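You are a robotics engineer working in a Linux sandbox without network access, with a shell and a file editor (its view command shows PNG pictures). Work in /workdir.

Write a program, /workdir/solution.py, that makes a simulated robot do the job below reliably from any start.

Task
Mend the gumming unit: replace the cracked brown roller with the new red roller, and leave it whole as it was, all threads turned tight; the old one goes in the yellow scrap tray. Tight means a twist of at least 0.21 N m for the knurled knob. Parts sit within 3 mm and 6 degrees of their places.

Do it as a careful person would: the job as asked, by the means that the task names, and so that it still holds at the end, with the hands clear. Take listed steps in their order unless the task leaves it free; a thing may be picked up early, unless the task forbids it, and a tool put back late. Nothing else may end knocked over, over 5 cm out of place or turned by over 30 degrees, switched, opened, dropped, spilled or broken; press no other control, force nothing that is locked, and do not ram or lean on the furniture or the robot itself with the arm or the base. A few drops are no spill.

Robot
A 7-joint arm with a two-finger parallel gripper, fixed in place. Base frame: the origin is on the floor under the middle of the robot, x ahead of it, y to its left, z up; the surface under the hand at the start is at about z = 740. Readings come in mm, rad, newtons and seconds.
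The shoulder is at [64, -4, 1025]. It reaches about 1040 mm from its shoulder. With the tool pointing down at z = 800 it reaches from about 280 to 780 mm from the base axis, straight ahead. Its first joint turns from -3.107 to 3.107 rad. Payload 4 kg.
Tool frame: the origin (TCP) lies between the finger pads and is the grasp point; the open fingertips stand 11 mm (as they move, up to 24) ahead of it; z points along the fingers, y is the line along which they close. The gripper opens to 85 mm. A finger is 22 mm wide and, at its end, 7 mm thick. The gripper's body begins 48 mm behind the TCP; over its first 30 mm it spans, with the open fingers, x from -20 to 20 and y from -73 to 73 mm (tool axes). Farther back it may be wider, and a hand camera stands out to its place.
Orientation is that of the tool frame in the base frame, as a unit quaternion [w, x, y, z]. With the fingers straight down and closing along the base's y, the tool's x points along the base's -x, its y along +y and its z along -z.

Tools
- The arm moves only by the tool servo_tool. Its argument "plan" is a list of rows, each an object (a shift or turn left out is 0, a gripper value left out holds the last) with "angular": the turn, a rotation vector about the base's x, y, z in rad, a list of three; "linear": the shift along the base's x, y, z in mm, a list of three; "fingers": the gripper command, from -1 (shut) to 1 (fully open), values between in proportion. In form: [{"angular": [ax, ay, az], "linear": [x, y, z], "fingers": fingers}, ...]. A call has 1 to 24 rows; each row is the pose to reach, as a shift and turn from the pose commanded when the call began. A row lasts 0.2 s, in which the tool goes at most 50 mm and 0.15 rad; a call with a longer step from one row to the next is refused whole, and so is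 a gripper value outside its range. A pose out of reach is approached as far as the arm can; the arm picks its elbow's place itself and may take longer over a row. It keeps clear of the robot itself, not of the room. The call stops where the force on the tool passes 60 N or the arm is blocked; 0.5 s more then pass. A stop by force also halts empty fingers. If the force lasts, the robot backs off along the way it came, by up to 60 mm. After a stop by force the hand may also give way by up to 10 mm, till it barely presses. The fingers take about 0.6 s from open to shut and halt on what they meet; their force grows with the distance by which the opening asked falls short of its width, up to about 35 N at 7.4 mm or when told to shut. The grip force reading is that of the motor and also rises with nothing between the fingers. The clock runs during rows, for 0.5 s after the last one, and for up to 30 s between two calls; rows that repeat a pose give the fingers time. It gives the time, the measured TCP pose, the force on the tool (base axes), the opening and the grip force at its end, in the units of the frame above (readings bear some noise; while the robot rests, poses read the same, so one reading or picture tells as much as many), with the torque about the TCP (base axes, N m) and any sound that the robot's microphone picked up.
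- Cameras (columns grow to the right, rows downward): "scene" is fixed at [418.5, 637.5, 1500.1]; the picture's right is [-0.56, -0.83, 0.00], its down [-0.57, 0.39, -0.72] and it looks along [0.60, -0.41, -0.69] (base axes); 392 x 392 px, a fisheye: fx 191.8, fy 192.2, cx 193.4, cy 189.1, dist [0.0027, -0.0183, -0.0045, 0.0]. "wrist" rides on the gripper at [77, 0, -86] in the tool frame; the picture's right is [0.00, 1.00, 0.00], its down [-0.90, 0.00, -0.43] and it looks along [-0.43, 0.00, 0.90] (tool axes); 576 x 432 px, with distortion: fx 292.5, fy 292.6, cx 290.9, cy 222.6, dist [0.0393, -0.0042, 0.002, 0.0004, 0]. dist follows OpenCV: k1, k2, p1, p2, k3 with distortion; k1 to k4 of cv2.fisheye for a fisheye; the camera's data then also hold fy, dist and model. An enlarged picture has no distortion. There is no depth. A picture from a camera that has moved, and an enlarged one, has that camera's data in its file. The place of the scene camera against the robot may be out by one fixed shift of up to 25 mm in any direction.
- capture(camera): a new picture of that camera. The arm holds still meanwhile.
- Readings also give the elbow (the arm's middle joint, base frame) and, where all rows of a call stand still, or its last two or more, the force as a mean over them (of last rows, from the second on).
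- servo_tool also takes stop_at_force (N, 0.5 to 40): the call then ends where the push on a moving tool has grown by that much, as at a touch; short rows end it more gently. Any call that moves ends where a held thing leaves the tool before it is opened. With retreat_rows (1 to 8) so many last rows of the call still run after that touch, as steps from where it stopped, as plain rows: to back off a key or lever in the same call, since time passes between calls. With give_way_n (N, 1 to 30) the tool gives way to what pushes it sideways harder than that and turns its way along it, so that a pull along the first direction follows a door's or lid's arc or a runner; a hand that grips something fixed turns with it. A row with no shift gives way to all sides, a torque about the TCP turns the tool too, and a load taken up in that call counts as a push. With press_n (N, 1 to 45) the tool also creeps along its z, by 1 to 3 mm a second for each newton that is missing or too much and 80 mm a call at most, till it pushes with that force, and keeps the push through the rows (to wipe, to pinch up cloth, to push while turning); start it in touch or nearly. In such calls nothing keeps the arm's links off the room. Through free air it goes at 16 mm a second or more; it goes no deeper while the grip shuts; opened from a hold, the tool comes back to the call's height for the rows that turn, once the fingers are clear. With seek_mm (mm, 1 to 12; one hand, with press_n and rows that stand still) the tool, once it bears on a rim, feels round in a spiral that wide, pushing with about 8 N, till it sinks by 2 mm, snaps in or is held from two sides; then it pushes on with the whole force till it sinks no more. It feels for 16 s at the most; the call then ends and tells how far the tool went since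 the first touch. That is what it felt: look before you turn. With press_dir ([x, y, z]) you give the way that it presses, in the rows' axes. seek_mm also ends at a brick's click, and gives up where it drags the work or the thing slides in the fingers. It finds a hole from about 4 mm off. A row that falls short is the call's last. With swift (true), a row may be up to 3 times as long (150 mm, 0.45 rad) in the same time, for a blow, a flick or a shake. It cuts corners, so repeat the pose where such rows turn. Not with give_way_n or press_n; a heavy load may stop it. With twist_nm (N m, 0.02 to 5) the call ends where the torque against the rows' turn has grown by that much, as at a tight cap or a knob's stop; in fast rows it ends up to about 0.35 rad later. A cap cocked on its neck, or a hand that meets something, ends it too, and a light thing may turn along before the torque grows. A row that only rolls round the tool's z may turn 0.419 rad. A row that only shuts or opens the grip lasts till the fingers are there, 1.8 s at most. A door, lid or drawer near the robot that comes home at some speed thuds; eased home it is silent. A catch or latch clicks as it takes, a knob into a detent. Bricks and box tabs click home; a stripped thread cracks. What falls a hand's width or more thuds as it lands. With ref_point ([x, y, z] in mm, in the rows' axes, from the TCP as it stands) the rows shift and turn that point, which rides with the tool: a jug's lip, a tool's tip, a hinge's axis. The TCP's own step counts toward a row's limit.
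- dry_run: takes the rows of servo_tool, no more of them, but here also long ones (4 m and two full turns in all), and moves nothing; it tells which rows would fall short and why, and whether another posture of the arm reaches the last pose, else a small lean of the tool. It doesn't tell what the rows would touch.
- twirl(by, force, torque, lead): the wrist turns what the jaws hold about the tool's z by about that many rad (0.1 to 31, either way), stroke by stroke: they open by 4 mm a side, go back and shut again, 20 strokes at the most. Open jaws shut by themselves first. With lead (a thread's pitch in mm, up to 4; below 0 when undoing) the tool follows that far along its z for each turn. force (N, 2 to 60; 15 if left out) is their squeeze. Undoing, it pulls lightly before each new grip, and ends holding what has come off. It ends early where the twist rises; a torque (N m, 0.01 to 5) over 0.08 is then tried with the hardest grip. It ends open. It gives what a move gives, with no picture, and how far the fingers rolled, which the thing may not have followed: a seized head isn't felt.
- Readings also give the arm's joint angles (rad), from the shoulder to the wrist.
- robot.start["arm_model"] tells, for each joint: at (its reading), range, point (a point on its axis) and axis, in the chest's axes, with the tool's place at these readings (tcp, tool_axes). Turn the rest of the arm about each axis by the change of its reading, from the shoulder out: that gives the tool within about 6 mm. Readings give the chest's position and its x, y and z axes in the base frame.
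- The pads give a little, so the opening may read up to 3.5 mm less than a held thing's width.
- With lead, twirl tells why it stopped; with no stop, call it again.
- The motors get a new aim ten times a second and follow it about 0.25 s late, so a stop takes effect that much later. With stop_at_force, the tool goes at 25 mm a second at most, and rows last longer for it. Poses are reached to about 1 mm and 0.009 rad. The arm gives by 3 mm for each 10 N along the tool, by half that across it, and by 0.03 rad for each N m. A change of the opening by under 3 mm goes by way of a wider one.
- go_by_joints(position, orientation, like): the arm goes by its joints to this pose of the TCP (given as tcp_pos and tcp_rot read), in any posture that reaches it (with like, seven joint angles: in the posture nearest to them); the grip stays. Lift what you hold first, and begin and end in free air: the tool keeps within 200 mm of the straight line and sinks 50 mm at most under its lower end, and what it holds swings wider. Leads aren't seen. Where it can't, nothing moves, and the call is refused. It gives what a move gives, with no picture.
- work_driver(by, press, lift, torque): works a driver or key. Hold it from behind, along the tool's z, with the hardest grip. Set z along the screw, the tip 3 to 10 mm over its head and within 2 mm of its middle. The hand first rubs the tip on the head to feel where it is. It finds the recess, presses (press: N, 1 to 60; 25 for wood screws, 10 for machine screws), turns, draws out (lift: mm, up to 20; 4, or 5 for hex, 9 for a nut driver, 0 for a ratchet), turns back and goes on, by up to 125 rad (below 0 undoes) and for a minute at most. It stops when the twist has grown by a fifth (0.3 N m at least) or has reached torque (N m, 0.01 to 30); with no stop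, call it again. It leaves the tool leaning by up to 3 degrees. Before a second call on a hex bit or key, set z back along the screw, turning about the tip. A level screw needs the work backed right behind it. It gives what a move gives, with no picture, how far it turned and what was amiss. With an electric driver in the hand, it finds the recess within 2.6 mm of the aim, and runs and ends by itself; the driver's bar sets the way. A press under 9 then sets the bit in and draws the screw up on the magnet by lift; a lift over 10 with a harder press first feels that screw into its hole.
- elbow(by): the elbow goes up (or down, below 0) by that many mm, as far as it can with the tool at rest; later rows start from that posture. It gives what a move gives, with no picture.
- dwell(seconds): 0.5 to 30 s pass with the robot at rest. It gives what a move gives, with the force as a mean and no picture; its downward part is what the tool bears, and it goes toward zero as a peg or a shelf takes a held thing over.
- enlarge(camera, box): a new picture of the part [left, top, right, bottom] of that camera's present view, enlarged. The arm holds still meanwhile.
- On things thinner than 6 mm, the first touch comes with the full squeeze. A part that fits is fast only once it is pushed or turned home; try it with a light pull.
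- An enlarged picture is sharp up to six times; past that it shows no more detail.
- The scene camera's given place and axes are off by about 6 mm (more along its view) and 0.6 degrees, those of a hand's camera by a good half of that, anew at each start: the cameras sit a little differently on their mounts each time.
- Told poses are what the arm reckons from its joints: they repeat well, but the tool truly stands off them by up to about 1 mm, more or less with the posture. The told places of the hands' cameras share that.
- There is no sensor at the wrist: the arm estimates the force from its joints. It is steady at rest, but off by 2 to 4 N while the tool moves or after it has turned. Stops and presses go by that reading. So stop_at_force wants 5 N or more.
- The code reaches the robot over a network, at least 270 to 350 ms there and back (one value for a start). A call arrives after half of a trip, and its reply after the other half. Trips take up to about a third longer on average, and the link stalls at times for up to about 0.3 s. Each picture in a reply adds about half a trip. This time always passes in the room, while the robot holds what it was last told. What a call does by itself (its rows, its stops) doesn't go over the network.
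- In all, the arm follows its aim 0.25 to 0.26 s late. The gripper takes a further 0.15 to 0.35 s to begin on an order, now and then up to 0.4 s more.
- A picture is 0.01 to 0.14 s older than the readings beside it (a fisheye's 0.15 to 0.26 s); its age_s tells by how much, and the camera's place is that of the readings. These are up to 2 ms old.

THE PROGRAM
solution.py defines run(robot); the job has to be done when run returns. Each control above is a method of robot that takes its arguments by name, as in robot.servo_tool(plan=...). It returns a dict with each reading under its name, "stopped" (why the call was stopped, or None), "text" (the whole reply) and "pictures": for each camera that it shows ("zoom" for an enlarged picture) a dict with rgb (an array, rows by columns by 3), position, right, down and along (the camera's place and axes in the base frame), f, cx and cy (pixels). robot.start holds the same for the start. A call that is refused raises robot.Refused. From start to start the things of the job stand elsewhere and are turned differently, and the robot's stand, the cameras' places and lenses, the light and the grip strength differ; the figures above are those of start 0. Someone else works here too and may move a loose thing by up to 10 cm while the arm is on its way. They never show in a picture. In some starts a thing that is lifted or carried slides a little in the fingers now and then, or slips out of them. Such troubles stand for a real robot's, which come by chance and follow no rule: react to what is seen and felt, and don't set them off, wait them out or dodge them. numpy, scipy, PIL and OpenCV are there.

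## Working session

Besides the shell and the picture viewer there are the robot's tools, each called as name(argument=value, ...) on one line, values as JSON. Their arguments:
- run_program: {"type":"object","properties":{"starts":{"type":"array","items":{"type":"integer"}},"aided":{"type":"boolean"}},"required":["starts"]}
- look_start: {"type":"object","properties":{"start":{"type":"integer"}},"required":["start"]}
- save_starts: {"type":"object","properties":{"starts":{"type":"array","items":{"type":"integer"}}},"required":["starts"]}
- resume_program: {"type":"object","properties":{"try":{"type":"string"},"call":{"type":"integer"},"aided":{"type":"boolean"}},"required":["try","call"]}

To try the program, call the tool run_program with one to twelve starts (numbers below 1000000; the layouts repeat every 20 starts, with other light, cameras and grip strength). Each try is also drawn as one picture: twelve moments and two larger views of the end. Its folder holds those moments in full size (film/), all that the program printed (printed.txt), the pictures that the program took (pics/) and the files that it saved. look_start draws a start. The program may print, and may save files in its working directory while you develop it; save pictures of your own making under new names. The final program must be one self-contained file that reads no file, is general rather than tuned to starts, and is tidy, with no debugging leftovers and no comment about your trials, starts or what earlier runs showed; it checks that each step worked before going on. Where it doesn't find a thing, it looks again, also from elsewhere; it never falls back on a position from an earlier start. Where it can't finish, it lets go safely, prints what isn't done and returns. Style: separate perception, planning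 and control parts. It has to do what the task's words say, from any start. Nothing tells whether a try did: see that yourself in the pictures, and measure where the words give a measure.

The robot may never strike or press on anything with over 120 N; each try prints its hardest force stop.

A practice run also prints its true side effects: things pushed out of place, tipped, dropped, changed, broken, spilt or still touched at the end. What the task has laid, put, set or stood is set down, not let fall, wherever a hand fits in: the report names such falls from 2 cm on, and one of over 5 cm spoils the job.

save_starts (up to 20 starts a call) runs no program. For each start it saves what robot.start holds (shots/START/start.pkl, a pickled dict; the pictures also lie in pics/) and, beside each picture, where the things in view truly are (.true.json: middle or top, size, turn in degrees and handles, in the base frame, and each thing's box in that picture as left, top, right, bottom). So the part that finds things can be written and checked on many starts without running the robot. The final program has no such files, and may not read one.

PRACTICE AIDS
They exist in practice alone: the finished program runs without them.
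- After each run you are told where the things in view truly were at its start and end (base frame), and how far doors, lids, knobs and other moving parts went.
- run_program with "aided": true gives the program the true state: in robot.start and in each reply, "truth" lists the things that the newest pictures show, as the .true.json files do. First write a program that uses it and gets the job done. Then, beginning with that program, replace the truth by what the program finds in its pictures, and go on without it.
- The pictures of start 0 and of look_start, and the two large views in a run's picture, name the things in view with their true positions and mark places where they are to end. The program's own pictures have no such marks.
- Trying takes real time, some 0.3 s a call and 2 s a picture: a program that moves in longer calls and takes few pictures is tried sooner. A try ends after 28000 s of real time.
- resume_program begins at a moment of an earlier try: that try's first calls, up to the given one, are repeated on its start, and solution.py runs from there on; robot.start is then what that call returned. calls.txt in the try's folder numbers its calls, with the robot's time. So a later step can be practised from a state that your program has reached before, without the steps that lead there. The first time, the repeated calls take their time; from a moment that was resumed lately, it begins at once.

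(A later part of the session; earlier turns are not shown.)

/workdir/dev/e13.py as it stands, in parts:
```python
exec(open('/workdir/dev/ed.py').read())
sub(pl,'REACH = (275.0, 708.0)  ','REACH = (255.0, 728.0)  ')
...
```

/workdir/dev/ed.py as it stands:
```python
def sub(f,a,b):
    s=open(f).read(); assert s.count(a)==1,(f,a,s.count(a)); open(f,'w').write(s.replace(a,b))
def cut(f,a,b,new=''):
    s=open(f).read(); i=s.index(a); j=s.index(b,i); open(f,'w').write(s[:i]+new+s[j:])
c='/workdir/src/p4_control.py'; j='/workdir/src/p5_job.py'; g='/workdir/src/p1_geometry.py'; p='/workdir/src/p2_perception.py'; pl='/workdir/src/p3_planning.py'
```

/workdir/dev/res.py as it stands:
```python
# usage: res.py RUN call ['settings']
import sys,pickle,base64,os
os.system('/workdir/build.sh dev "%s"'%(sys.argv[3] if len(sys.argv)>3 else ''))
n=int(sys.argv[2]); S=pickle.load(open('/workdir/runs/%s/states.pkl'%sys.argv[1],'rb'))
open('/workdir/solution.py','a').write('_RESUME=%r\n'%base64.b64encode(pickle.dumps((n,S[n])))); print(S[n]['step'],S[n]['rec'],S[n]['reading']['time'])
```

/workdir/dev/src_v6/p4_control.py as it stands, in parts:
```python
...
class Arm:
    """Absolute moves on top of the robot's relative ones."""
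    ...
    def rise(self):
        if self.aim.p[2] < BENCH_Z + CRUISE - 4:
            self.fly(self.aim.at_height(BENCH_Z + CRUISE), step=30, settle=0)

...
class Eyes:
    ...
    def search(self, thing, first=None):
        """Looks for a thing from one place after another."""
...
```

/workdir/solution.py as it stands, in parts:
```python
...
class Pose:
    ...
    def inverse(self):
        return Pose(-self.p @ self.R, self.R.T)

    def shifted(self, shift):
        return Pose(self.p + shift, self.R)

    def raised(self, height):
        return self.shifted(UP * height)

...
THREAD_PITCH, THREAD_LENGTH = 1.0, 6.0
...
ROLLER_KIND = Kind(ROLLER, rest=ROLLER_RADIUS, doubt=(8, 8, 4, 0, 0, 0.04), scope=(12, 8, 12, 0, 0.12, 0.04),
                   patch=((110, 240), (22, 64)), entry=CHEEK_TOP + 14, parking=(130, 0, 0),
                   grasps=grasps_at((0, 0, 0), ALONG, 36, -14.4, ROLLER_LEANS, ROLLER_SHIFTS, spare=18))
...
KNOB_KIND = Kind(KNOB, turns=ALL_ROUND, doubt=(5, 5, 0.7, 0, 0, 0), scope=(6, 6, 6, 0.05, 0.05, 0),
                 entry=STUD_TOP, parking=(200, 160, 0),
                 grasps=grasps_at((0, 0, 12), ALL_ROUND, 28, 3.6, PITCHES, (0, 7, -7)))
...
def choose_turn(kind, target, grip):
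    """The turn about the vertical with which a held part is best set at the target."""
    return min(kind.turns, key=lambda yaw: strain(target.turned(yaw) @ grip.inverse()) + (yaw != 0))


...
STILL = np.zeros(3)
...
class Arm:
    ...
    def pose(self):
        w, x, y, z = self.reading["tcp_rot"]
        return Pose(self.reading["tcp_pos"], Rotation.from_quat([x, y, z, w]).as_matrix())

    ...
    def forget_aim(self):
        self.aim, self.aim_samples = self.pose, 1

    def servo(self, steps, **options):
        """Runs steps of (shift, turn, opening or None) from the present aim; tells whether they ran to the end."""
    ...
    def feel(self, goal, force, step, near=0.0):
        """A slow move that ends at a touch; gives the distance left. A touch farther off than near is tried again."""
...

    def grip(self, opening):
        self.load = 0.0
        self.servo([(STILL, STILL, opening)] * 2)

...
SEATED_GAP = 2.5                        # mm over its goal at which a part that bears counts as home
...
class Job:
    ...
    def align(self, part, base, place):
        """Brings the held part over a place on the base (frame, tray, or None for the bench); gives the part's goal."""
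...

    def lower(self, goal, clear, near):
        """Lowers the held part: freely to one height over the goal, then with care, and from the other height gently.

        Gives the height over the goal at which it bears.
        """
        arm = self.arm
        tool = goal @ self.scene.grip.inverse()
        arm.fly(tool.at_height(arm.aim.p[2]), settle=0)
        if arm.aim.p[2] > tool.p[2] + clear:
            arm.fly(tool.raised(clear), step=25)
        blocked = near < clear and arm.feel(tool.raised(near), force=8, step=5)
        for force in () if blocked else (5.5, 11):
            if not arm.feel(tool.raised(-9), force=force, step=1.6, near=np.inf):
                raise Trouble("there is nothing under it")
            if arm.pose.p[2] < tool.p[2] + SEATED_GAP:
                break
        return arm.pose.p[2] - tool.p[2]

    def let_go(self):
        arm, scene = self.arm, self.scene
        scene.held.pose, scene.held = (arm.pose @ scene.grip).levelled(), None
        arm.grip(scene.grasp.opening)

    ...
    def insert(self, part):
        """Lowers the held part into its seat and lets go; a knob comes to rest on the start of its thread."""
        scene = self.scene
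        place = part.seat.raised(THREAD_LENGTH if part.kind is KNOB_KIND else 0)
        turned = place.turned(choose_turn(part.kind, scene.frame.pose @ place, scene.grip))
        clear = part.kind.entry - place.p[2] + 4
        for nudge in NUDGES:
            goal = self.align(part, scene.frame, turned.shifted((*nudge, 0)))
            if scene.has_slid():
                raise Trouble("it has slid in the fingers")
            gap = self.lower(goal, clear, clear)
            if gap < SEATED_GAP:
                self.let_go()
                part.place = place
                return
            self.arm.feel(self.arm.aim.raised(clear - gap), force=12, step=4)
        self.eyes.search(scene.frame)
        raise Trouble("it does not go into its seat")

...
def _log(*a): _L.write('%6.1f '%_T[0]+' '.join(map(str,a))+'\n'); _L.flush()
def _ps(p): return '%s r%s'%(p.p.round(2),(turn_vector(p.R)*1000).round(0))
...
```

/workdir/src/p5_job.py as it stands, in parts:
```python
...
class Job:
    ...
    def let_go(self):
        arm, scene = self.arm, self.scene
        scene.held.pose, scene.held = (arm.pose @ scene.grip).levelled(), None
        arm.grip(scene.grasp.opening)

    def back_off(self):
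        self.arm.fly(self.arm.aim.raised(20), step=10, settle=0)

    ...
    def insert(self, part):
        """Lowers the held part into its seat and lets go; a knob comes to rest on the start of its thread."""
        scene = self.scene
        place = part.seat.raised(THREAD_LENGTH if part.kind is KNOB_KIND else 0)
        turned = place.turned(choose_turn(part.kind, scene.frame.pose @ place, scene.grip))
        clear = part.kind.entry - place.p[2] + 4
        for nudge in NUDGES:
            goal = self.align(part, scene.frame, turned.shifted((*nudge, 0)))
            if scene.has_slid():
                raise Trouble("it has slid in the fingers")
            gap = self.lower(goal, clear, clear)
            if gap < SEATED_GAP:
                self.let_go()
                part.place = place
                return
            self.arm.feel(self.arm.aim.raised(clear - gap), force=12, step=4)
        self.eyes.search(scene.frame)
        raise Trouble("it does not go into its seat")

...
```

resume_program(try="052_start504", call=231, aided=true)

```text
start 504: the program crashed; ended at 1009 s after 66 calls; force stops 0; side effects: gr keeper1 is still touched; picture: runs/053_start504/film.png
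truly, at the start (base frame, mm): red roller middle [644.0, -346.0, 764.0], turned -25.0 degrees; blue roller middle [580.0, -90.0, 814.0], turned -90.0 degrees; bearing keeper middle [580.0, 15.0, 833.0], turned -90.0 degrees; bearing keeper middle [580.0, -195.0, 833.0], turned -90.0 degrees; knurled knob middle [553.0, 15.0, 849.0], turned -90.0 degrees; knurled knob middle [553.0, -195.0, 849.0], turned -90.0 degrees; cracked brown roller middle [580.0, -90.0, 778.0], turned -90.0 degrees; scrap top [640.0, 250.0, 744.0], turned -90.0 degrees; bench scale tare button middle [19.0, 377.0, 919.0], slid to -0.0 (shut 0.0, open 2.0)
truly, at the end (base frame, mm): red roller middle [581.0, -90.0, 778.0], turned -90.0 degrees; blue roller middle [580.0, -90.0, 814.0], turned -90.0 degrees; bearing keeper middle [380.0, -29.0, 747.0], turned 0.0 degrees; bearing keeper middle [580.0, -191.0, 860.0], turned -92.0 degrees; knurled knob middle [412.0, 61.0, 749.0], turned 89.0 degrees; cracked brown roller middle [642.0, 251.0, 762.0], turned 0.0 degrees; scrap top [641.0, 250.0, 744.0], turned -90.0 degrees; roller frame middle [580.0, -90.0, 796.0], turned -90.0 degrees; roller cradle middle [662.0, -384.0, 755.0], turned 2.0 degrees; roller leaflet middle [893.0, -63.0, 873.0], turned -83.0 degrees; pin block middle [720.0, -540.0, 759.0], turned -90.0 degrees
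truly, parts that move: bench scale tare button slides from 0 (shut) to 2 (open) mm: -0 at the start, -0 to -0 on the way, -0 at the end
(0, 0) 25.0 -> -0.2 [-1.6 -0.9] (6s) grip [-0.76  0.34  0.41] r[ 0. -3. -1.] frame [580.7 -89.5 740.3]
(0.8, 0) 25.0 -> -0.1 [-2.6 -0.4] (6s) grip [-0.59  0.36  0.41] r[  0. -12.  -1.] frame [580.7 -89.5 740.1]
(-1.5, 0) 0.2 grip [-0.52  0.35  0.33] r[  0. -15.  -1.] frame [580.6 -89.8 740.1]
(0, 1.2) 24.8 -> -0.3 [-1.9 -1.4] (6s) grip [-0.53  0.34  0.35] r[  0. -15.  -1.] frame [580.7 -89.6 740.3]
(0, -1.2) 24.7 -> -0.6 [-1.5  1.4] (6s) grip [-0.51  0.38  0.45] r[  0. -19.  -0.] frame [580.7 -89.6 740.5]
(1.5, 1) 24.9 -> -0.3 [-3. -1.] (6s) grip [-0.44  0.36  0.09] r[  0. -16.  -1.] frame [580.6 -89.7 740.4]
(-2.5, -1) 7.7 -> -0.9 [0.7 1. ] (18s) grip [-0.59  0.35  0.52] r[  0. -23.  -0.] frame [580.8 -89.8 740.4]
[-0.05  0.33 -0.4 ] r[ -0. -28.  -2.]
Traceback (most recent call last):
  File "solution.py", line 1877, in run
    import base64; _N[0],d=_pk.loads(base64.b64decode(_RESUME)); _resume(_R(robot),d)
                                                                 ~~~~~~~^^^^^^^^^^^^^
  File "solution.py", line 1870, in _resume
    while steps and j.attempt(*steps[0]): steps.pop(0)
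                    ~~~~~~~~~^^^^^^^^^^^
  File "solution.py", line 1845, in f
    try: o=g(s,*a,**k)
           ~^^^^^^^^^^
  File "solution.py", line 1765, in attempt
    step()
    ~~~~^^
  File "solution.py", line 1709, in fit
    self.insert(part)
    ~~~~~~~~~~~^^^^^^
  File "solution.py", line 1906, in _ins
    raise SystemError('done')
SystemError: done
```

```bash
cd /workdir; grep -B2 -A3 "TEXT" runs/053_start504/log.txt | cut -c1-700 | head -60
```

```text
 886.1   > servo   24 [ -0.1   0.  -38. ] [-0.  0. -0.] {'stop_at_force': 5.5} -> [582.1, -194.4, 883.7] F [-0.6, -0.7, 0.0] Mz 0.01 w 15.5 j3/7 -0.586 0.038 ['stopped in row 6: TOUCH']
 892.3   > servo   2 [0 0 0] []  -> [579.8, -195.1, 858.5] F [-1.3, -4.1, -0.7] Mz -0.27 w 15.5 j3/7 -0.562 0.028 ['the tool went since the first touch: [-2.2, -0.8, -24.9]', 'stopped in row 2: it sank and bears again, or is held from two sides']
 892.3 TEXT time: 892.3 | tcp_pos: [579.8, -195.1, 858.5] | tcp_rot: [-0.002, 1.0, -0.002, 0.002] | force: [-1.3, -4.1, -0.7] | mean force: [-0.57, -1.2, 4.68] | moment: [0.68, -0.25, -0.27] | gripper_width: 15.5 | grasp_force: 44.9 | joint angles: [-0.66, 0.829, -0.562, 1.356, 0.456, 1.084, 0.028] | elbow: [299.0, -193.0, 1312.1] | joints allow a turn about the tool's z of: [4.014, -3.491] | the tool went since the first touch: [-2.2, -0.8, -24.9] | chest position: [-0.1, 0.1, 1024.7] | chest axes: [[1.0, 0.0, 0.0], [0.0, 1.0, 0.0], [0.0, 0.0, 1.0]] | stopped in row 2: it sank and bears again, or is held from two sides; the commanded pose is now the measured one
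 894.8   > servo   8 [ 0.   0.  29.2] [0. 0. 0.] {'stop_at_force': 12} -> [580.1, -195.0, 888.2] F [1.5, 1.3, -0.2] Mz 0.06 w 15.5 j3/7 -0.572 0.047 
 894.8 ALIGN right keeper frame
 895.8   > servo   1 [ 0.   0.  17.3] [0. 0. 0.]  -> [579.8, -195.2, 905.1] F [-0.5, 1.5, -0.3] Mz 0.05 w 15.5 j3/7 -0.578 0.058 
--
 903.2   > servo   24 [ -0.1  -0.  -38. ] [ 0. -0. -0.] {'stop_at_force': 5.5} -> [582.7, -193.9, 883.5] F [1.1, -0.1, 1.0] Mz 0.09 w 15.5 j3/7 -0.564 0.052 ['stopped in row 6: TOUCH']
 909.3   > servo   2 [0 0 0] []  -> [579.5, -194.5, 858.4] F [0.0, -0.6, 0.9] Mz 0.02 w 15.5 j3/7 -0.538 0.042 ['the tool went since the first touch: [-3.3, -0.7, -24.9]', 'stopped in row 2: it sank and bears again, or is held from two sides']
 909.3 TEXT time: 909.3 | tcp_pos: [579.5, -194.5, 858.4] | tcp_rot: [0.002, 1.0, 0.002, 0.004] | force: [0.0, -0.6, 0.9] | mean force: [-0.27, -0.07, 5.49] | moment: [0.12, 0.06, 0.02] | gripper_width: 15.5 | grasp_force: 45.0 | joint angles: [-0.648, 0.817, -0.538, 1.368, 0.442, 1.068, 0.042] | elbow: [299.1, -188.9, 1315.1] | joints allow a turn about the tool's z of: [4.014, -3.491] | the tool went since the first touch: [-3.3, -0.7, -24.9] | chest position: [-0.1, 0.1, 1024.7] | chest axes: [[1.0, 0.0, 0.0], [0.0, 1.0, 0.0], [0.0, 0.0, 1.0]] | stopped in row 2: it sank and bears again, or is held from two sides; the commanded pose is now the measured one
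 911.8   > servo   8 [ 0.   0.  29.1] [0. 0. 0.] {'stop_at_force': 12} -> [580.0, -194.8, 887.2] F [-1.2, 0.2, -0.2] Mz -0.1 w 15.5 j3/7 -0.548 0.061 
 911.8 ALIGN right keeper frame
 912.9   > servo   1 [ 0.   0.  17.5] [0. 0. 0.]  -> [579.1, -194.2, 905.2] F [-1.8, -0.2, 0.3] Mz -0.05 w 15.5 j3/7 -0.553 0.073 
--
 934.1   > servo   24 [  0.1  -0.  -38.2] [-0.  0.  0.] {'stop_at_force': 5.5} -> [581.0, -193.1, 883.4] F [-0.7, 0.7, -1.0] Mz 0.12 w 15.5 j3/7 -0.522 0.068 ['stopped in row 7: TOUCH']
 939.9   > servo   2 [0 0 0] []  -> [579.3, -194.4, 858.3] F [0.8, 1.0, -0.2] Mz 0.17 w 15.5 j3/7 -0.499 0.063 ['the tool went since the first touch: [-1.9, -1.4, -25.0]', 'stopped in row 2: it sank and bears again, or is held from two sides']
 939.9 TEXT time: 939.9 | tcp_pos: [579.3, -194.4, 858.3] | tcp_rot: [0.0, 1.0, -0.001, 0.005] | force: [0.8, 1.0, -0.2] | mean force: [-0.8, 0.21, 4.66] | moment: [-0.1, 0.28, 0.17] | gripper_width: 15.5 | grasp_force: 44.9 | joint angles: [-0.63, 0.806, -0.499, 1.372, 0.407, 1.052, 0.063] | elbow: [299.9, -183.2, 1318.0] | joints allow a turn about the tool's z of: [4.014, -3.491] | the tool went since the first touch: [-1.9, -1.4, -25.0] | chest position: [-0.1, 0.1, 1024.7] | chest axes: [[1.0, 0.0, 0.0], [0.0, 1.0, 0.0], [0.0, 0.0, 1.0]] | stopped in row 2: it sank and bears again, or is held from two sides; the commanded pose is now the measured one
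 942.5   > servo   8 [ 0.   0.  29.3] [0. 0. 0.] {'stop_at_force': 12} -> [580.6, -194.5, 887.6] F [-0.9, -0.6, -2.6] Mz -0.16 w 15.5 j3/7 -0.51 0.08 
 942.5 ALIGN right keeper frame
 943.6   > servo   1 [ 0.   0.  17.4] [-0.  0. -0.]  -> [579.6, -194.2, 904.6] F [-0.9, -0.7, -1.7] Mz -0.22 w 15.5 j3/7 -0.515 0.091 
--
 950.9   > servo   24 [ -0.2  -0.1 -38.3] [0. 0. 0.] {'stop_at_force': 5.5} -> [582.2, -195.1, 883.6] F [-1.0, 0.5, 0.8] Mz 0.0 w 15.5 j3/7 -0.499 0.082 ['stopped in row 6: TOUCH']
 957.4   > servo   2 [0 0 0] []  -> [579.6, -194.0, 858.3] F [-0.9, 0.6, 0.4] Mz -0.01 w 15.5 j3/7 -0.473 0.072 ['the tool went since the first touch: [-2.5, 1.0, -25.0]', 'stopped in row 2: it sank and bears again, or is held from two sides']
 957.4 TEXT time: 957.4 | tcp_pos: [579.6, -194.0, 858.3] | tcp_rot: [0.007, 1.0, 0.004, 0.006] | force: [-0.9, 0.6, 0.4] | mean force: [-0.62, 0.27, 5.51] | moment: [-0.07, -0.02, -0.01] | gripper_width: 15.5 | grasp_force: 44.8 | joint angles: [-0.611, 0.798, -0.473, 1.381, 0.4, 1.042, 0.072] | elbow: [302.0, -177.1, 1321.1] | joints allow a turn about the tool's z of: [4.014, -3.491] | the tool went since the first touch: [-2.5, 1.0, -25.0] | chest position: [-0.1, 0.1, 1024.7] | chest axes: [[1.0, 0.0, 0.0], [0.0, 1.0, 0.0], [0.0, 0.0, 1.0]] | stopped in row 2: it sank and bears again, or is held from two sides; the commanded pose is now the measured one
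 959.9   > servo   8 [ 0.   0.  29.6] [0. 0. 0.] {'stop_at_force': 12} -> [580.3, -193.9, 887.7] F [1.4, -1.0, -1.5] Mz -0.18 w 15.5 j3/7 -0.483 0.091 
 959.9 ALIGN right keeper frame
 961.0   > servo   1 [ 0.   0.  17.1] [0. 0. 0.]  -> [579.8, -193.8, 905.0] F [0.9, 1.5, -0.8] Mz -0.03 w 15.5 j3/7 -0.489 0.099 
--
 968.4   > servo   24 [  0.   -0.  -38.2] [ 0.  0. -0.] {'stop_at_force': 5.5} -> [582.4, -193.3, 883.3] F [0.4, 0.5, -0.9] Mz 0.09 w 15.5 j3/7 -0.476 0.094 ['stopped in row 7: TOUCH']
 974.5   > servo   2 [0 0 0] []  -> [579.5, -194.3, 858.1] F [1.7, 0.7, -0.5] Mz -0.12 w 15.5 j3/7 -0.456 0.087 ['the tool went since the first touch: [-3.3, -1.1, -24.9]', 'stopped in row 2: it sank and bears again, or is held from two sides']
 974.5 TEXT time: 974.5 | tcp_pos: [579.5, -194.3, 858.1] | tcp_rot: [0.001, 1.0, -0.001, 0.006] | force: [1.7, 0.7, -0.5] | mean force: [0.64, 0.13, 4.31] | moment: [-0.24, 0.23, -0.12] | gripper_width: 15.5 | grasp_force: 45.3 | joint angles: [-0.609, 0.796, -0.456, 1.377, 0.372, 1.04, 0.087] | elbow: [302.0, -176.1, 1320.9] | joints allow a turn about the tool's z of: [4.014, -3.491] | the tool went since the first touch: [-3.3, -1.1, -24.9] | chest position: [-0.1, 0.1, 1024.7] | chest axes: [[1.0, 0.0, 0.0], [0.0, 1.0, 0.0], [0.0, 0.0, 1.0]] | stopped in row 2: it sank and bears again, or is held from two sides; the commanded pose is now the measured one
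 976.9   > servo   8 [ 0.   0.  29.3] [0. 0. 0.] {'stop_at_force': 12} -> [579.2, -194.1, 887.8] F [-2.4, 0.2, -0.6] Mz 0.0 w 15.5 j3/7 -0.466 0.103 
 976.9 ALIGN right keeper frame
 978.0   > servo   1 [ 0.   0.  17.6] [0. 0. 0.]  -> [579.3, -194.1, 905.2] F [0.3, -1.0, -2.3] Mz 0.01 w 15.5 j3/7 -0.469 0.113 
--
 987.3   > servo   24 [  0.1   0.  -38. ] [-0.  0. -0.] {'stop_at_force': 5.5} -> [579.6, -195.2, 866.5] F [1.4, 1.8, 3.3] Mz -0.02 w 15.5 j3/7 -0.452 0.105 ['stopped in row 16: TOUCH']
1005.1   > servo   2 [0 0 0] []  -> [579.5, -194.5, 857.9] F [1.4, -0.7, 5.5] Mz -0.04 w 15.5 j3/7 -0.414 0.091 ['the tool went since the first touch: [0.3, 0.9, -0.6]']
1005.1 TEXT time: 1005.1 | tcp_pos: [579.5, -194.5, 857.9] | tcp_rot: [0.004, 1.0, -0.009, 0.014] | force: [1.4, -0.7, 5.5] | mean force: [0.03, 1.89, 10.16] | moment: [-0.34, 0.22, -0.04] | gripper_width: 15.5 | grasp_force: 44.8 | joint angles: [-0.59, 0.778, -0.414, 1.398, 0.34, 1.007, 0.091] | elbow: [301.2, -168.0, 1326.0] | joints allow a turn about the tool's z of: [4.014, -3.491] | the tool went since the first touch: [0.3, 0.9, -0.6] | chest position: [-0.1, -0.0, 1024.7] | chest axes: [[1.0, 0.0, 0.0], [0.0, 1.0, 0.0001], [0.0, -0.0001, 1.0]]
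1007.8   > servo   8 [ 0.   0.  29.9] [0. 0. 0.] {'stop_at_force': 12} -> [578.8, -190.7, 885.4] F [-1.0, 1.2, -1.3] Mz 0.11 w 15.5 j3/7 -0.422 0.093 
1007.8   fit v9 KEEPER up1 sup 0.85 at [ 580.95 -190.39  885.79] yaw 3.111 d [ 0.54 -0.02 -0.91] r[-0. -5. -2.] 
1007.8 Traceback (most recent call last):
```

```bash
cd /workdir && cat > dev/t33.py <<'EOF'
import glob,re,collections
import numpy as np
num=lambda s:np.array([float(x) for x in s.replace(',',' ').split()])
out=collections.defaultdict(list)
for f in sorted(glob.glob('/workdir/runs/*/log.txt')):
    run=f.split('/')[-2]
    if int(run[:3])<25: continue
    ins=False; z=[]
    for l in open(f):
        if 'ALIGN' in l: ins=l.strip().endswith('frame'); z=[]
        m=re.search(r"'stop_at_force': (5.5|11)\} -> \[(.*?)\]",l)
        if m: z.append(num(m.group(2))[2])
        m=re.search(r'GAP (\S+) \w+ (\w+)',l)
        if m and z:
            g=float(m.group(1)); key=(m.group(2),ins)
            out[key].append((round(z[0]-z[-1]+g,1),g) if len(z)==2 else None)
for k,v in out.items():
    two=[x for x in v if x]
    print(k,len(v),'second push',len(two),'helped',[x for x in two if x[1]<2.5],'no help',len([x for x in two if x[1]>=2.5]))
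EOF
python3 dev/t33.py
```

```text
('knob', False) 91 second push 0 helped [] no help 0
('keeper', False) 79 second push 5 helped [] no help 5
('roller', False) 133 second push 6 helped [(np.float64(3.8), 1.92), (np.float64(2.5), 1.15)] no help 4
('roller', True) 73 second push 33 helped [(np.float64(27.2), -0.37), (np.float64(27.6), -0.37), (np.float64(27.8), -0.15), (np.float64(30.1), -0.02), (np.float64(27.8), 0.33), (np.float64(27.4), -0.04), (np.float64(28.0), -0.04), (np.float64(6.3), -0.65), (np.float64(27.1), -0.15), (np.float64(27.8), 0.15), (np.float64(7.3), -0.54), (np.float64(28.1), -0.27), (np.float64(27.5), -0.12), (np.float64(28.2), -0.53), (np.float64(27.4), -0.38), (np.float64(27.2), -0.43), (np.float64(27.8), 0.48), (np.float64(27.4), -0.42), (np.float64(10.7), -0.43), (np.float64(27.1), -0.36), (np.float64(27.3), -0.12), (np.float64(27.9), -0.31), (np.float64(27.2), -0.96), (np.float64(27.2), -0.16), (np.float64(27.6), -0.01), (np.float64(27.8), 0.27), (np.float64(5.7), -0.16), (np.float64(28.3), -0.52), (np.float64(27.7), -0.21), (np.float64(27.5), -0.89), (np.float64(27.5), -0.08), (np.float64(13.9), 1.78)] no help 1
('keeper', True) 130 second push 102 helped [(np.float64(14.1), 0.14), (np.float64(14.5), 0.29), (np.float64(14.5), 0.84), (np.float64(13.3), -0.5), (np.float64(14.2), 0.09), (np.float64(13.8), -0.46), (np.float64(14.2), 0.37), (np.float64(13.9), 0.11), (np.float64(14.6), 0.74), (np.float64(14.2), 0.32), (np.float64(14.8), 0.84), (np.float64(12.4), -0.51), (np.float64(14.0), -0.03), (np.float64(13.4), -0.17), (np.float64(14.0), 0.33), (np.float64(14.5), 0.32), (np.float64(13.8), -0.27), (np.float64(13.1), -0.13), (np.float64(14.2), 0.28), (np.float64(14.1), 0.03), (np.float64(13.1), -0.0), (np.float64(13.7), -0.01), (np.float64(13.5), -0.25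), (np.float64(13.5), -0.28), (np.float64(14.0), 0.2), (np.float64(13.7), -0.24), (np.float64(13.3), -0.55), (np.float64(13.8), -0.2), (np.float64(24.3), -0.26), (np.float64(14.0), -0.04), (np.float64(14.9), 1.06), (np.float64(13.5), 0.01), (np.float64(7.7), -1.15), (np.float64(14.1), 0.75), (np.float64(13.3), -0.06), (np.float64(13.3), -0.18), (np.float64(13.0), -0.07), (np.float64(13.1), -0.36)] no help 64
('knob', True) 72 second push 21 helped [(np.float64(4.0), -0.18), (np.float64(5.2), 0.01), (np.float64(3.7), -0.15), (np.float64(3.1), -0.68), (np.float64(4.4), -0.12), (np.float64(4.4), -1.0), (np.float64(4.2), -0.55), (np.float64(3.3), -0.45), (np.float64(3.3), -0.35), (np.float64(3.1), -0.94)] no help 11
```

```bash
cd /workdir && cat > dev/e14.py <<'EOF'
exec(open('/workdir/dev/ed.py').read())
sub(c,'''    def grip(self, opening):
''','''    def seek(self):
        """Feels round under a light push until the held part finds its hole and sinks; gives how far it sank."""
        height = self.pose.p[2]
        self.servo([(STILL, STILL, None)] * 2, press_n=9, seek_mm=2.5, press_dir=[0, 0, -1])
        if not self.reading["stopped"]:
            self.servo([(STILL, STILL, None)] * 8, give_way_n=2)
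        self.forget_aim()
        return height - self.pose.p[2]

    def grip(self, opening):
''')
sub(j,'''    def lower(self, goal, clear, near):
''','''    def lower(self, goal, clear, near, forces=(5.5, 11)):
''')
sub(j,'''        for force in () if blocked else (5.5, 11):
''','''        for force in () if blocked else forces:
''')
sub(j,'''    def let_go(self):
''','''    def thread_on(self, goal, clear):
        """Lowers a held keeper or knob onto its stud, feeling for it; gives the height left over the goal."""
        gap = self.lower(goal, clear, clear, forces=(5.5,))
        for _ in range(2):
            if gap > SEATED_GAP:
                gap -= self.arm.seek()
        return gap

    def let_go(self):
''')
sub(j,'''            gap = self.lower(goal, clear, clear)
''','''            gap = self.lower(goal, clear, clear) if part.kind is ROLLER_KIND else self.thread_on(goal, clear)
''')
EOF
python3 dev/e14.py; cat > dev/seek_tail.py <<'EOF'

_OFFS={'right keeper':[(-0.7,0),(-1.5,0.8),(-2.3,0),(-1.5,-0.8),(-2.5,-1),(6,0),(-1.5,0),(0,0)],'left keeper':[(0,0)],
  'right knob':[(0,0),(1,0),(-1.5,0),(-1,1.5),(-1,-1.5),(-3,0),(-1,0),(0,0)],'left knob':[(0.5,0.5)]}
def _ins(self,part):
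    scene,arm=self.scene,self.arm
    place = part.seat.raised(THREAD_LENGTH if part.kind is KNOB_KIND else 0)
    turned = place.turned(choose_turn(part.kind, scene.frame.pose @ place, scene.grip))
    clear = part.kind.entry - place.p[2] + 4
    for i,off in enumerate(_OFFS[part.name]):
        goal = self.align(part, scene.frame, turned.shifted((*off, 0)))
        tool = goal @ scene.grip.inverse(); t0=arm.reading['time']
        gap = self.thread_on(goal, clear)
        if i==6:
            _log('EXTRA SEEK'); gap-=arm.seek()
        p0=arm.pose.p
        print(part.name,off,'gap %.1f'%gap,(arm.pose.p-tool.p)[:2].round(1),'%.0fs'%(arm.reading['time']-t0),'grip',_ps(scene.grip@scene.grasp.after),'frame',scene.frame.pose.p.round(1),arm.reading['force'],end=' ')
        if i==len(_OFFS[part.name])-1:
            self.let_go(); part.place=place; print(); return
        arm.feel(arm.aim.raised(clear - gap), force=12, step=4); print('sprang',(arm.pose.p-p0)[:2].round(1))
Job.insert=_ins
EOF
python3 dev/res.py 052_start504 231 "_STEPS=4"; cat dev/seek_tail.py >> solution.py
```

```text
1898 solution.py
fit the right keeper False 855.8
```

resume_program(try="052_start504", call=231, aided=true)

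```text
start 504: the program ran to its end; ended at 1773 s after 227 calls; force stops 0; side effects: none; picture: runs/054_start504/film.png
truly, at the start (base frame, mm): red roller middle [644.0, -346.0, 764.0], turned -25.0 degrees; blue roller middle [580.0, -90.0, 814.0], turned -90.0 degrees; bearing keeper middle [580.0, 15.0, 833.0], turned -90.0 degrees; bearing keeper middle [580.0, -195.0, 833.0], turned -90.0 degrees; knurled knob middle [553.0, 15.0, 849.0], turned -90.0 degrees; knurled knob middle [553.0, -195.0, 849.0], turned -90.0 degrees; cracked brown roller middle [580.0, -90.0, 778.0], turned -90.0 degrees; scrap top [640.0, 250.0, 744.0], turned -90.0 degrees; bench scale tare button middle [19.0, 377.0, 919.0], slid to -0.0 (shut 0.0, open 2.0)
truly, at the end (base frame, mm): red roller middle [579.0, -90.0, 778.0], turned -91.0 degrees; blue roller middle [579.0, -90.0, 814.0], turned -91.0 degrees; bearing keeper middle [580.0, 15.0, 833.0], turned -90.0 degrees; bearing keeper middle [578.0, -194.0, 833.0], turned -90.0 degrees; knurled knob middle [553.0, 16.0, 849.0], turned 25.0 degrees; knurled knob middle [551.0, -194.0, 849.0], turned 86.0 degrees; cracked brown roller middle [642.0, 251.0, 762.0], turned 0.0 degrees; scrap top [641.0, 250.0, 744.0], turned -90.0 degrees; roller frame middle [579.0, -90.0, 796.0], turned -91.0 degrees; yellow scrap tray middle [641.0, 250.0, 755.0], turned -90.0 degrees; roller leaflet middle [893.0, -63.0, 873.0], turned -83.0 degrees
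truly, parts that move: bench scale tare button slides from 0 (shut) to 2 (open) mm: -0 at the start, -0 to -0 on the way, -0 at the end
.6, -1.1, 1.0] sprang [ 0.2 -0.2]
right keeper (-1.5, 0.8) gap 0.1 [-0.3 -0.3] 9s grip [-0.6   0.33  0.44] r[ 0. -8. -2.] frame [580.8 -89.9 740.3] [0.1, -2.3, 2.1] sprang [0.  0.4]
right keeper (-2.3, 0) gap 0.3 [ 0.2 -0.1] 9s grip [-0.55  0.36  0.35] r[ 0. -8. -1.] frame [580.7 -89.6 740.1] [2.6, 1.6, 0.3] sprang [-0.5  0.2]
right keeper (-1.5, -0.8) gap -0.3 [0.1 0.1] 9s grip [-0.6   0.36  0.59] r[  0. -12.  -1.] frame [580.7 -89.5 740.2] [1.4, -0.8, 2.5] sprang [-0.5  0.2]
right keeper (-2.5, -1) gap -0.5 [1.2 0.5] 28s grip [-0.59  0.35  0.64] r[  0. -15.  -0.] frame [581.  -89.6 740.3] [-3.5, 3.0, 8.0] sprang [ 1.1 -1.8]
right keeper (6, 0) gap 23.5 [1.  0.6] 45s grip [-0.36  0.36  0.2 ] r[  0. -22.   2.] frame [580.6 -89.9 740.1] [1.5, 0.6, 7.9] sprang [0.7 0.4]
right keeper (-1.5, 0) gap -0.4 [ 0.1 -0.7] 29s grip [ 0.52  0.35 -0.12] r[ -0. -63.  -1.] frame [580.8 -89.8 740.2] [-1.8, 3.8, 6.0] sprang [-1.  -3.7]
right keeper (0, 0) gap 0.1 [-1.2  0.2] 13s grip [ 0.68  0.34 -0.2 ] r[ -0. -74.   1.] frame [580.7 -89.6 739.9] [-0.4, -1.5, 0.3] 
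left keeper (0, 0) gap 0.0 [-0.6 -0.1] 10s grip [-0.54  0.4   2.92] r[-0.  1.  1.] frame [580.3 -89.7 740.2] [-1.3, -0.1, 1.4] 
right knob (0, 0) gap -0.6 [-1.2  0.5] 26s grip [-1.41  0.41  0.78] r[ 0. -8.  0.] frame [580.5 -89.5 739.7] [3.5, 1.6, 4.4] sprang [-0.7  0.1]
right knob (1, 0) gap -0.6 [-3.2  0.8] 12s grip [-1.43  0.43  0.51] r[ -0. -15.  -0.] frame [580.6 -89.5 739.7] [0.0, 2.6, -1.2] sprang [-0.2  0.4]
right knob (-1.5, 0) gap -0.5 [-0.3  0.4] 6s grip [-1.09  0.43  0.53] r[ -0. -30.  -0.] frame [580.3 -89.3 739.6] [0.5, -0.4, 0.7] sprang [-0.1 -0.2]
right knob (-1, 1.5) gap -0.6 [-1.  -0.9] 6s grip [-0.98  0.43  0.47] r[ -0. -36.  -0.] frame [580.4 -89.4 739.7] [-0.3, -2.2, 2.3] sprang [0.8 1. ]
right knob (-1, -1.5) gap -0.4 [-1.   2.4] 12s grip [-0.73  0.45  0.29] r[ -0. -42.  -0.] frame [580.3 -89.5 739.6] [0.6, 0.7, 1.1] sprang [-0.1 -0.1]
right knob (-3, 0) gap -0.4 [1.  0.2] 6s grip [-0.53  0.45  0.27] r[ -0. -52.  -0.] frame [580.4 -89.1 739.6] [-0.1, -1.0, 0.7] sprang [-0.8  0.4]
right knob (-1, 0) gap -1.0 [-0.7  0.6] 26s grip [-0.41  0.44  0.23] r[ -0. -56.  -0.] frame [580.  -89.4 739.7] [5.5, -3.7, 9.4] sprang [-0.7  0.1]
right knob (0, 0) gap -1.1 [-1.6  0.4] 26s grip [-0.41  0.44  0.23] r[ -0. -56.  -0.] frame [579.2 -89.4 739.8] [4.3, -4.5, 8.5] 
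left knob (0.5, 0.5) gap -1.7 [-2.9 -0.8] 10s grip [-1.91  0.48 -0.33] r[ 0. -4.  0.] frame [579.5 -89.8 740.8] [-0.9, -0.7, 1.5] 
left: []
```

```bash
cd /workdir; grep -v "  fit \|GRIP\|ALIGN\|LOWER" runs/054_start504/log.txt | grep -A2 -B2 "since the first touch" | cut -c1-260 | head -150
```

```text
 944.4   > servo   24 [  0.1  -0.  -38.1] [-0.  0. -0.] {'stop_at_force': 5.5} -> [579.4, -195.3, 872.4] F [0.5, -0.1, -0.2] Mz 0.14 w 15.5 j3/7 -0.534 0.065 ['stopped in row 14: TOUCH']
 944.4 GAP 13.48 right keeper
 962.8   > servo   2 [0. 0. 0.] [0. 0. 0.]  -> [580.0, -194.8, 858.2] F [-2.2, 2.5, 4.1] Mz -0.04 w 15.5 j3/7 -0.499 0.087 ['the tool went since the first touch: [0.4, 0.4, -0.3]']
 965.3   > servo   8 [0. 0. 0.] [0. 0. 0.]  -> [580.2, -194.8, 858.4] F [-3.5, 3.0, 8.0] Mz -0.17 w 15.5 j3/7 -0.49 0.075 
 967.9   > servo   8 [ 0.   0.  29.5] [0. 0. 0.] {'stop_at_force': 12} -> [581.3, -196.6, 883.6] F [-0.3, 0.6, -0.9] Mz -0.11 w 15.5 j3/7 -0.497 0.096 
--
 976.1   > servo   24 [ -0.2   0.2 -37.3] [ 0. -0. -0.] {'stop_at_force': 5.5} -> [587.8, -195.3, 883.1] F [-0.3, -0.3, 0.7] Mz 0.19 w 15.5 j3/7 -0.49 0.094 ['stopped in row 5: TOUCH']
 976.1 GAP 24.89 right keeper
 993.6   > servo   2 [0. 0. 0.] [0. 0. 0.]  -> [585.3, -193.7, 882.2] F [-3.3, -4.3, 7.5] Mz 0.13 w 15.5 j3/7 -0.457 0.093 ['the tool went since the first touch: [-2.6, 1.7, -0.7]']
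 996.0   > servo   8 [0. 0. 0.] [0. 0. 0.]  -> [585.2, -192.6, 881.9] F [-1.4, -0.8, 6.9] Mz -0.04 w 15.5 j3/7 -0.459 0.103 
1013.1   > servo   2 [0. 0. 0.] [0. 0. 0.]  -> [588.4, -193.2, 881.4] F [2.5, 3.4, 6.3] Mz 0.04 w 15.5 j3/7 -0.428 0.119 ['the tool went since the first touch: [3.0, -0.5, -0.7]']
1015.6   > servo   8 [0. 0. 0.] [0. 0. 0.]  -> [588.0, -193.9, 881.7] F [1.5, 0.6, 7.9] Mz -0.05 w 15.5 j3/7 -0.428 0.115 
1016.9   > servo   2 [0.  0.  5.5] [0. 0. 0.] {'stop_at_force': 12} -> [585.7, -194.3, 881.6] F [0.3, 0.3, 0.5] Mz 0.06 w 15.5 j3/7 -0.429 0.119 
--
1032.5 GAP 0.01 right keeper
1032.5 EXTRA SEEK
1050.0   > servo   2 [0. 0. 0.] [0. 0. 0.]  -> [579.0, -194.9, 857.6] F [0.3, 5.7, 5.7] Mz -0.18 w 15.5 j3/7 -0.393 0.143 ['the tool went since the first touch: [0.1, -0.3, -0.3]']
1052.4   > servo   8 [0. 0. 0.] [0. 0. 0.]  -> [578.9, -195.1, 857.6] F [-1.8, 3.8, 6.0] Mz 0.1 w 15.5 j3/7 -0.398 0.148 
1055.0   > servo   8 [ 0.   0.  29.4] [0. 0. 0.] {'stop_at_force': 12} -> [578.7, -195.6, 880.6] F [-1.7, 4.7, -1.2] Mz -0.29 w 15.5 j3/7 -0.407 0.166 
--
1064.8   > servo   24 [  0.3   0.8 -38.3] [ 0. -0. -0.] {'stop_at_force': 5.5} -> [579.5, -196.4, 882.8] F [-1.3, -0.3, 0.5] Mz -0.07 w 15.5 j3/7 -0.391 0.155 ['stopped in row 7: TOUCH']
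1064.8 GAP 25.20 right keeper
1071.6   > servo   2 [0. 0. 0.] [0. 0. 0.]  -> [578.9, -194.0, 857.7] F [-0.4, -1.5, 0.3] Mz 0.0 w 15.5 j3/7 -0.368 0.14 ['the tool went since the first touch: [-1.1, 2.5, -24.9]', 'stopped in row 2: it sank and bears again, or is held from two sides']
1073.3   > servo   2 [0. 0. 0.] [0. 0. 0.]  -> [579.0, -194.0, 857.7] F [0.2, -1.3, 0.1] Mz 0.04 w 30.4 j3/7 -0.368 0.14 
1074.6   > servo   2 [ 0.  0. 20.] [0. 0. 0.]  -> [579.0, -194.3, 877.6] F [1.4, 0.2, -1.3] Mz -0.1 w 30.4 j3/7 -0.375 0.152 
--
1105.3   > servo   24 [  0.2   0.1 -38. ] [ 0. -0. -0.] {'stop_at_force': 5.5} -> [580.7, 15.4, 875.9] F [-2.9, -0.1, 1.3] Mz -0.01 w 15.5 j3/7 -0.375 -0.246 ['stopped in row 11: TOUCH']
1105.3 GAP 14.82 left keeper
1108.5   > servo   2 [0. 0. 0.] [0. 0. 0.]  -> [580.3, 15.6, 861.1] F [-1.3, -0.1, 1.4] Mz -0.05 w 15.5 j3/7 -0.365 -0.251 ['the tool went since the first touch: [-0.5, 0.1, -13.7]', 'stopped in row 2: it sank and bears again, or is held from two sides']
1110.2   > servo   2 [0. 0. 0.] [0. 0. 0.]  -> [580.3, 15.6, 861.1] F [-1.4, -0.1, 1.2] Mz -0.07 w 30.4 j3/7 -0.365 -0.251 
1111.6   > servo   2 [ 0.  0. 20.] [0. 0. 0.]  -> [580.7, 15.5, 881.1] F [-1.4, 0.3, -0.6] Mz -0.12 w 30.4 j3/7 -0.372 -0.241 
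--
1139.4   > servo   12 [  0.1  -0.  -18.1] [-0.  0. -0.] {'stop_at_force': 5.5} -> [554.1, -195.2, 878.0] F [-1.1, 0.0, 1.7] Mz 0.03 w 26.7 j3/7 -0.14 -0.487 ['stopped in row 6: TOUCH']
1139.4 GAP 4.02 right knob
1156.9   > servo   2 [0. 0. 0.] [0. 0. 0.]  -> [553.5, -194.6, 873.5] F [2.2, 1.6, 5.4] Mz -0.01 w 26.4 j3/7 -0.117 -0.473 ['the tool went since the first touch: [-1.1, 0.6, -4.7]']
1159.4   > servo   8 [0. 0. 0.] [0. 0. 0.]  -> [553.4, -194.6, 873.4] F [3.5, 1.6, 4.4] Mz -0.06 w 26.4 j3/7 -0.113 -0.485 
1161.2   > servo   3 [0.  0.  9.6] [ 0.  0. -0.] {'stop_at_force': 12} -> [553.2, -194.6, 873.4] F [1.8, -1.5, 0.4] Mz -0.07 w 26.4 j3/7 -0.113 -0.483 ['stopped in row 3: TOUCH']
--
1171.6   > servo   12 [  0.2  -0.  -18.2] [-0.  0. -0.] {'stop_at_force': 5.5} -> [555.5, -195.3, 878.2] F [-0.4, 0.8, -0.1] Mz -0.12 w 26.4 j3/7 -0.106 -0.478 ['stopped in row 7: TOUCH']
1171.6 GAP 4.48 right knob
1177.0   > servo   2 [0. 0. 0.] [0. 0. 0.]  -> [552.5, -194.3, 873.1] F [0.0, 2.6, -1.2] Mz 0.04 w 26.4 j3/7 -0.101 -0.482 ['the tool went since the first touch: [-3.3, 1.0, -5.0]', 'stopped in row 2: it sank and bears again, or is held from two sides']
1178.5   > servo   3 [0.  0.  9.6] [0. 0. 0.] {'stop_at_force': 12} -> [552.3, -193.9, 882.8] F [-0.9, -3.5, -1.8] Mz 0.0 w 26.4 j3/7 -0.103 -0.478 
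1179.5   > servo   1 [ 0.   0.  22.3] [0. 0. 0.]  -> [552.4, -194.2, 904.3] F [0.3, -1.3, -0.4] Mz -0.16 w 26.4 j3/7 -0.103 -0.473 
--
1207.6   > servo   12 [  0.   -0.  -17.9] [ 0. -0.  0.] {'stop_at_force': 5.5} -> [552.7, -196.1, 878.0] F [-1.0, 0.0, 0.4] Mz -0.01 w 26.4 j3/7 -0.075 -0.482 ['stopped in row 7: TOUCH']
1207.6 GAP 4.62 right knob
1213.1   > servo   2 [0. 0. 0.] [0. 0. 0.]  -> [551.7, -193.7, 873.0] F [0.6, 0.7, 1.1] Mz 0.07 w 26.4 j3/7 -0.072 -0.482 ['the tool went since the first touch: [-1.1, 2.2, -5.0]', 'stopped in row 2: it sank and bears again, or is held from two sides']
1214.6   > servo   3 [0.  0.  9.4] [ 0.  0. -0.] {'stop_at_force': 12} -> [551.6, -193.8, 882.4] F [-0.8, -0.4, -0.3] Mz -0.15 w 26.4 j3/7 -0.072 -0.48 
1215.7   > servo   1 [ 0.   0.  22.6] [0. 0. 0.]  -> [552.1, -194.0, 904.7] F [-0.9, -1.6, -2.7] Mz -0.09 w 26.4 j3/7 -0.072 -0.475 
--
1234.0 GAP -0.45 right knob
1234.0 EXTRA SEEK
1251.5   > servo   2 [0. 0. 0.] [0. 0. 0.]  -> [551.4, -193.6, 872.5] F [7.0, -4.8, 7.9] Mz -0.04 w 26.4 j3/7 -0.024 -0.511 ['the tool went since the first touch: [-0.3, 0.3, -0.4]']
1254.0   > servo   8 [0. 0. 0.] [0. 0. 0.]  -> [551.4, -193.6, 872.5] F [5.5, -3.7, 9.4] Mz 0.13 w 26.4 j3/7 -0.026 -0.504 
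1255.8   > servo   3 [ 0.  0. 10.] [0. 0. 0.] {'stop_at_force': 12} -> [549.7, -193.3, 872.6] F [-0.9, 1.6, 0.3] Mz -0.11 w 26.4 j3/7 -0.026 -0.503 ['stopped in row 3: TOUCH']
--
1265.8   > servo   12 [  0.   -0.  -17.9] [-0.  0.  0.] {'stop_at_force': 5.5} -> [550.8, -193.9, 876.3] F [2.1, -0.2, 2.0] Mz 0.12 w 26.4 j3/7 -0.031 -0.469 ['stopped in row 7: TOUCH']
1265.8 GAP 2.80 right knob
1283.3   > servo   2 [0. 0. 0.] [0. 0. 0.]  -> [550.0, -193.6, 872.4] F [5.4, -3.5, 6.1] Mz -0.07 w 26.4 j3/7 -0.007 -0.482 ['the tool went since the first touch: [-1.0, 0.3, -4.1]']
1285.8   > servo   8 [0. 0. 0.] [0. 0. 0.]  -> [549.9, -193.6, 872.4] F [4.3, -4.5, 8.5] Mz 0.09 w 26.4 j3/7 -0.014 -0.463 
1287.9   > servo   2 [0. 0. 0.] [0. 0. 0.]  -> [549.9, -193.6, 872.4] F [-0.9, -0.1, -0.1] Mz 0.18 w 42.5 j3/7 -0.014 -0.461 
--
1538.1   > servo   12 [ -0.1   0.  -18. ] [-0.  0. -0.] {'stop_at_force': 5.5} -> [556.3, 16.5, 877.5] F [-0.5, 0.1, 0.8] Mz 0.04 w 27.3 j3/7 -0.042 -0.058 ['stopped in row 7: TOUCH']
1538.1 GAP 3.52 left knob
1542.5   > servo   2 [0. 0. 0.] [0. 0. 0.]  -> [553.1, 15.6, 872.3] F [-0.9, -0.7, 1.5] Mz 0.19 w 26.7 j3/7 -0.04 -0.059 ['the tool went since the first touch: [-3.2, -0.9, -5.2]', 'stopped in row 2: it sank and bears again, or is held from two sides']
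1544.2   > servo   2 [0. 0. 0.] [0. 0. 0.]  -> [553.1, 15.6, 872.3] F [-0.9, -0.3, 0.0] Mz 0.14 w 42.5 j3/7 -0.042 -0.059 
1544.2 SCREW_HOME left knob
```

```bash
cd /workdir && cat > dev/e15.py <<'EOF'
exec(open('/workdir/dev/ed.py').read())
sub(c,'''        if not self.reading["stopped"]:
            self.servo([(STILL, STILL, None)] * 8, give_way_n=2)
        self.forget_aim()
        return height''','''        self.forget_aim()
        return height''')
sub(j,'''    def lower(self, goal, clear, near, forces=(5.5, 11)):
''','''    def lower(self, goal, clear, near):
''')
sub(j,'''        for force in () if blocked else forces:
''','''        for force in () if blocked else (5.5, 11):
''')
cut(j,'    def thread_on(self','    def let_go(self')
sub(j,'''            gap = self.lower(goal, clear, clear) if part.kind is ROLLER_KIND else self.thread_on(goal, clear)
            if gap < SEATED_GAP:
                self.let_go()
                part.place = place
                return
            self.arm.feel(self.arm.aim.raised(clear - gap), force=12, step=4)
''','''            gap = self.lower(goal, clear, clear)
            if gap > SEATED_GAP and part.kind is not ROLLER_KIND:
                gap -= arm.seek()
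            if gap < SEATED_GAP:
                self.let_go()
                part.place = place
                return
            arm.feel(arm.aim.raised(clear - gap), force=12, step=4)
            arm.rise()
            arm.forget_aim()
''')
sub(j,'''a knob comes to rest on the start of its thread."""
        scene = self.scene
''','''a knob comes to rest on the start of its thread."""
        arm, scene = self.arm, self.scene
''')
sub(j,'''        arm.grip(scene.grasp.opening)

''','''        arm.grip(scene.grasp.opening)
        arm.forget_aim()

''')
EOF
python3 dev/e15.py; diff dev/src_v6/p5_job.py src/p5_job.py; diff dev/src_v6/p4_control.py src/p4_control.py
./build.sh dev "_NOSCREW=True"; cat >> solution.py <<'EOF'
_scrap0=Job.scrap
def _scrap(s):
    global REACH
    REACH=(255.0,690.0)
    try: _scrap0(s)
    finally: REACH=(255.0,728.0)
Job.scrap=_scrap
_seek0=Arm.seek
def _seek(s):
    d=_seek0(s); _log('SOUGHT %.1f'%d,s.reading['stopped']); return d
Arm.seek=_seek
EOF
python3 -m py_compile solution.py
```

```text
174a175
>         arm.forget_aim()
192c193
<         scene = self.scene
---
>         arm, scene = self.arm, self.scene
200a202,203
>             if gap > SEATED_GAP and part.kind is not ROLLER_KIND:
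>                 gap -= arm.seek()
205c208,210
<             self.arm.feel(self.arm.aim.raised(clear - gap), force=12, step=4)
---
>             arm.feel(arm.aim.raised(clear - gap), force=12, step=4)
>             arm.rise()
>             arm.forget_aim()
279c284
<         """Puts the old roller in the tray, unless it lies there."""
---
>         """Puts the old roller in the tray, unless it lies there; for a far tray it gets a new grasp on the bench."""
284a290,291
>         if part.place and not choose_grasp(scene, part, part.kind.grasps, scene.tray.pose @ place):
>             self.park(part)
136a137,143
>     def seek(self):
>         """Feels round under a light push until the held part finds its hole and sinks; gives how far it sank."""
>         height = self.pose.p[2]
>         self.servo([(STILL, STILL, None)] * 2, press_n=9, seek_mm=2.5, press_dir=[0, 0, -1])
>         self.forget_aim()
>         return height - self.pose.p[2]
> 
1893 solution.py
```

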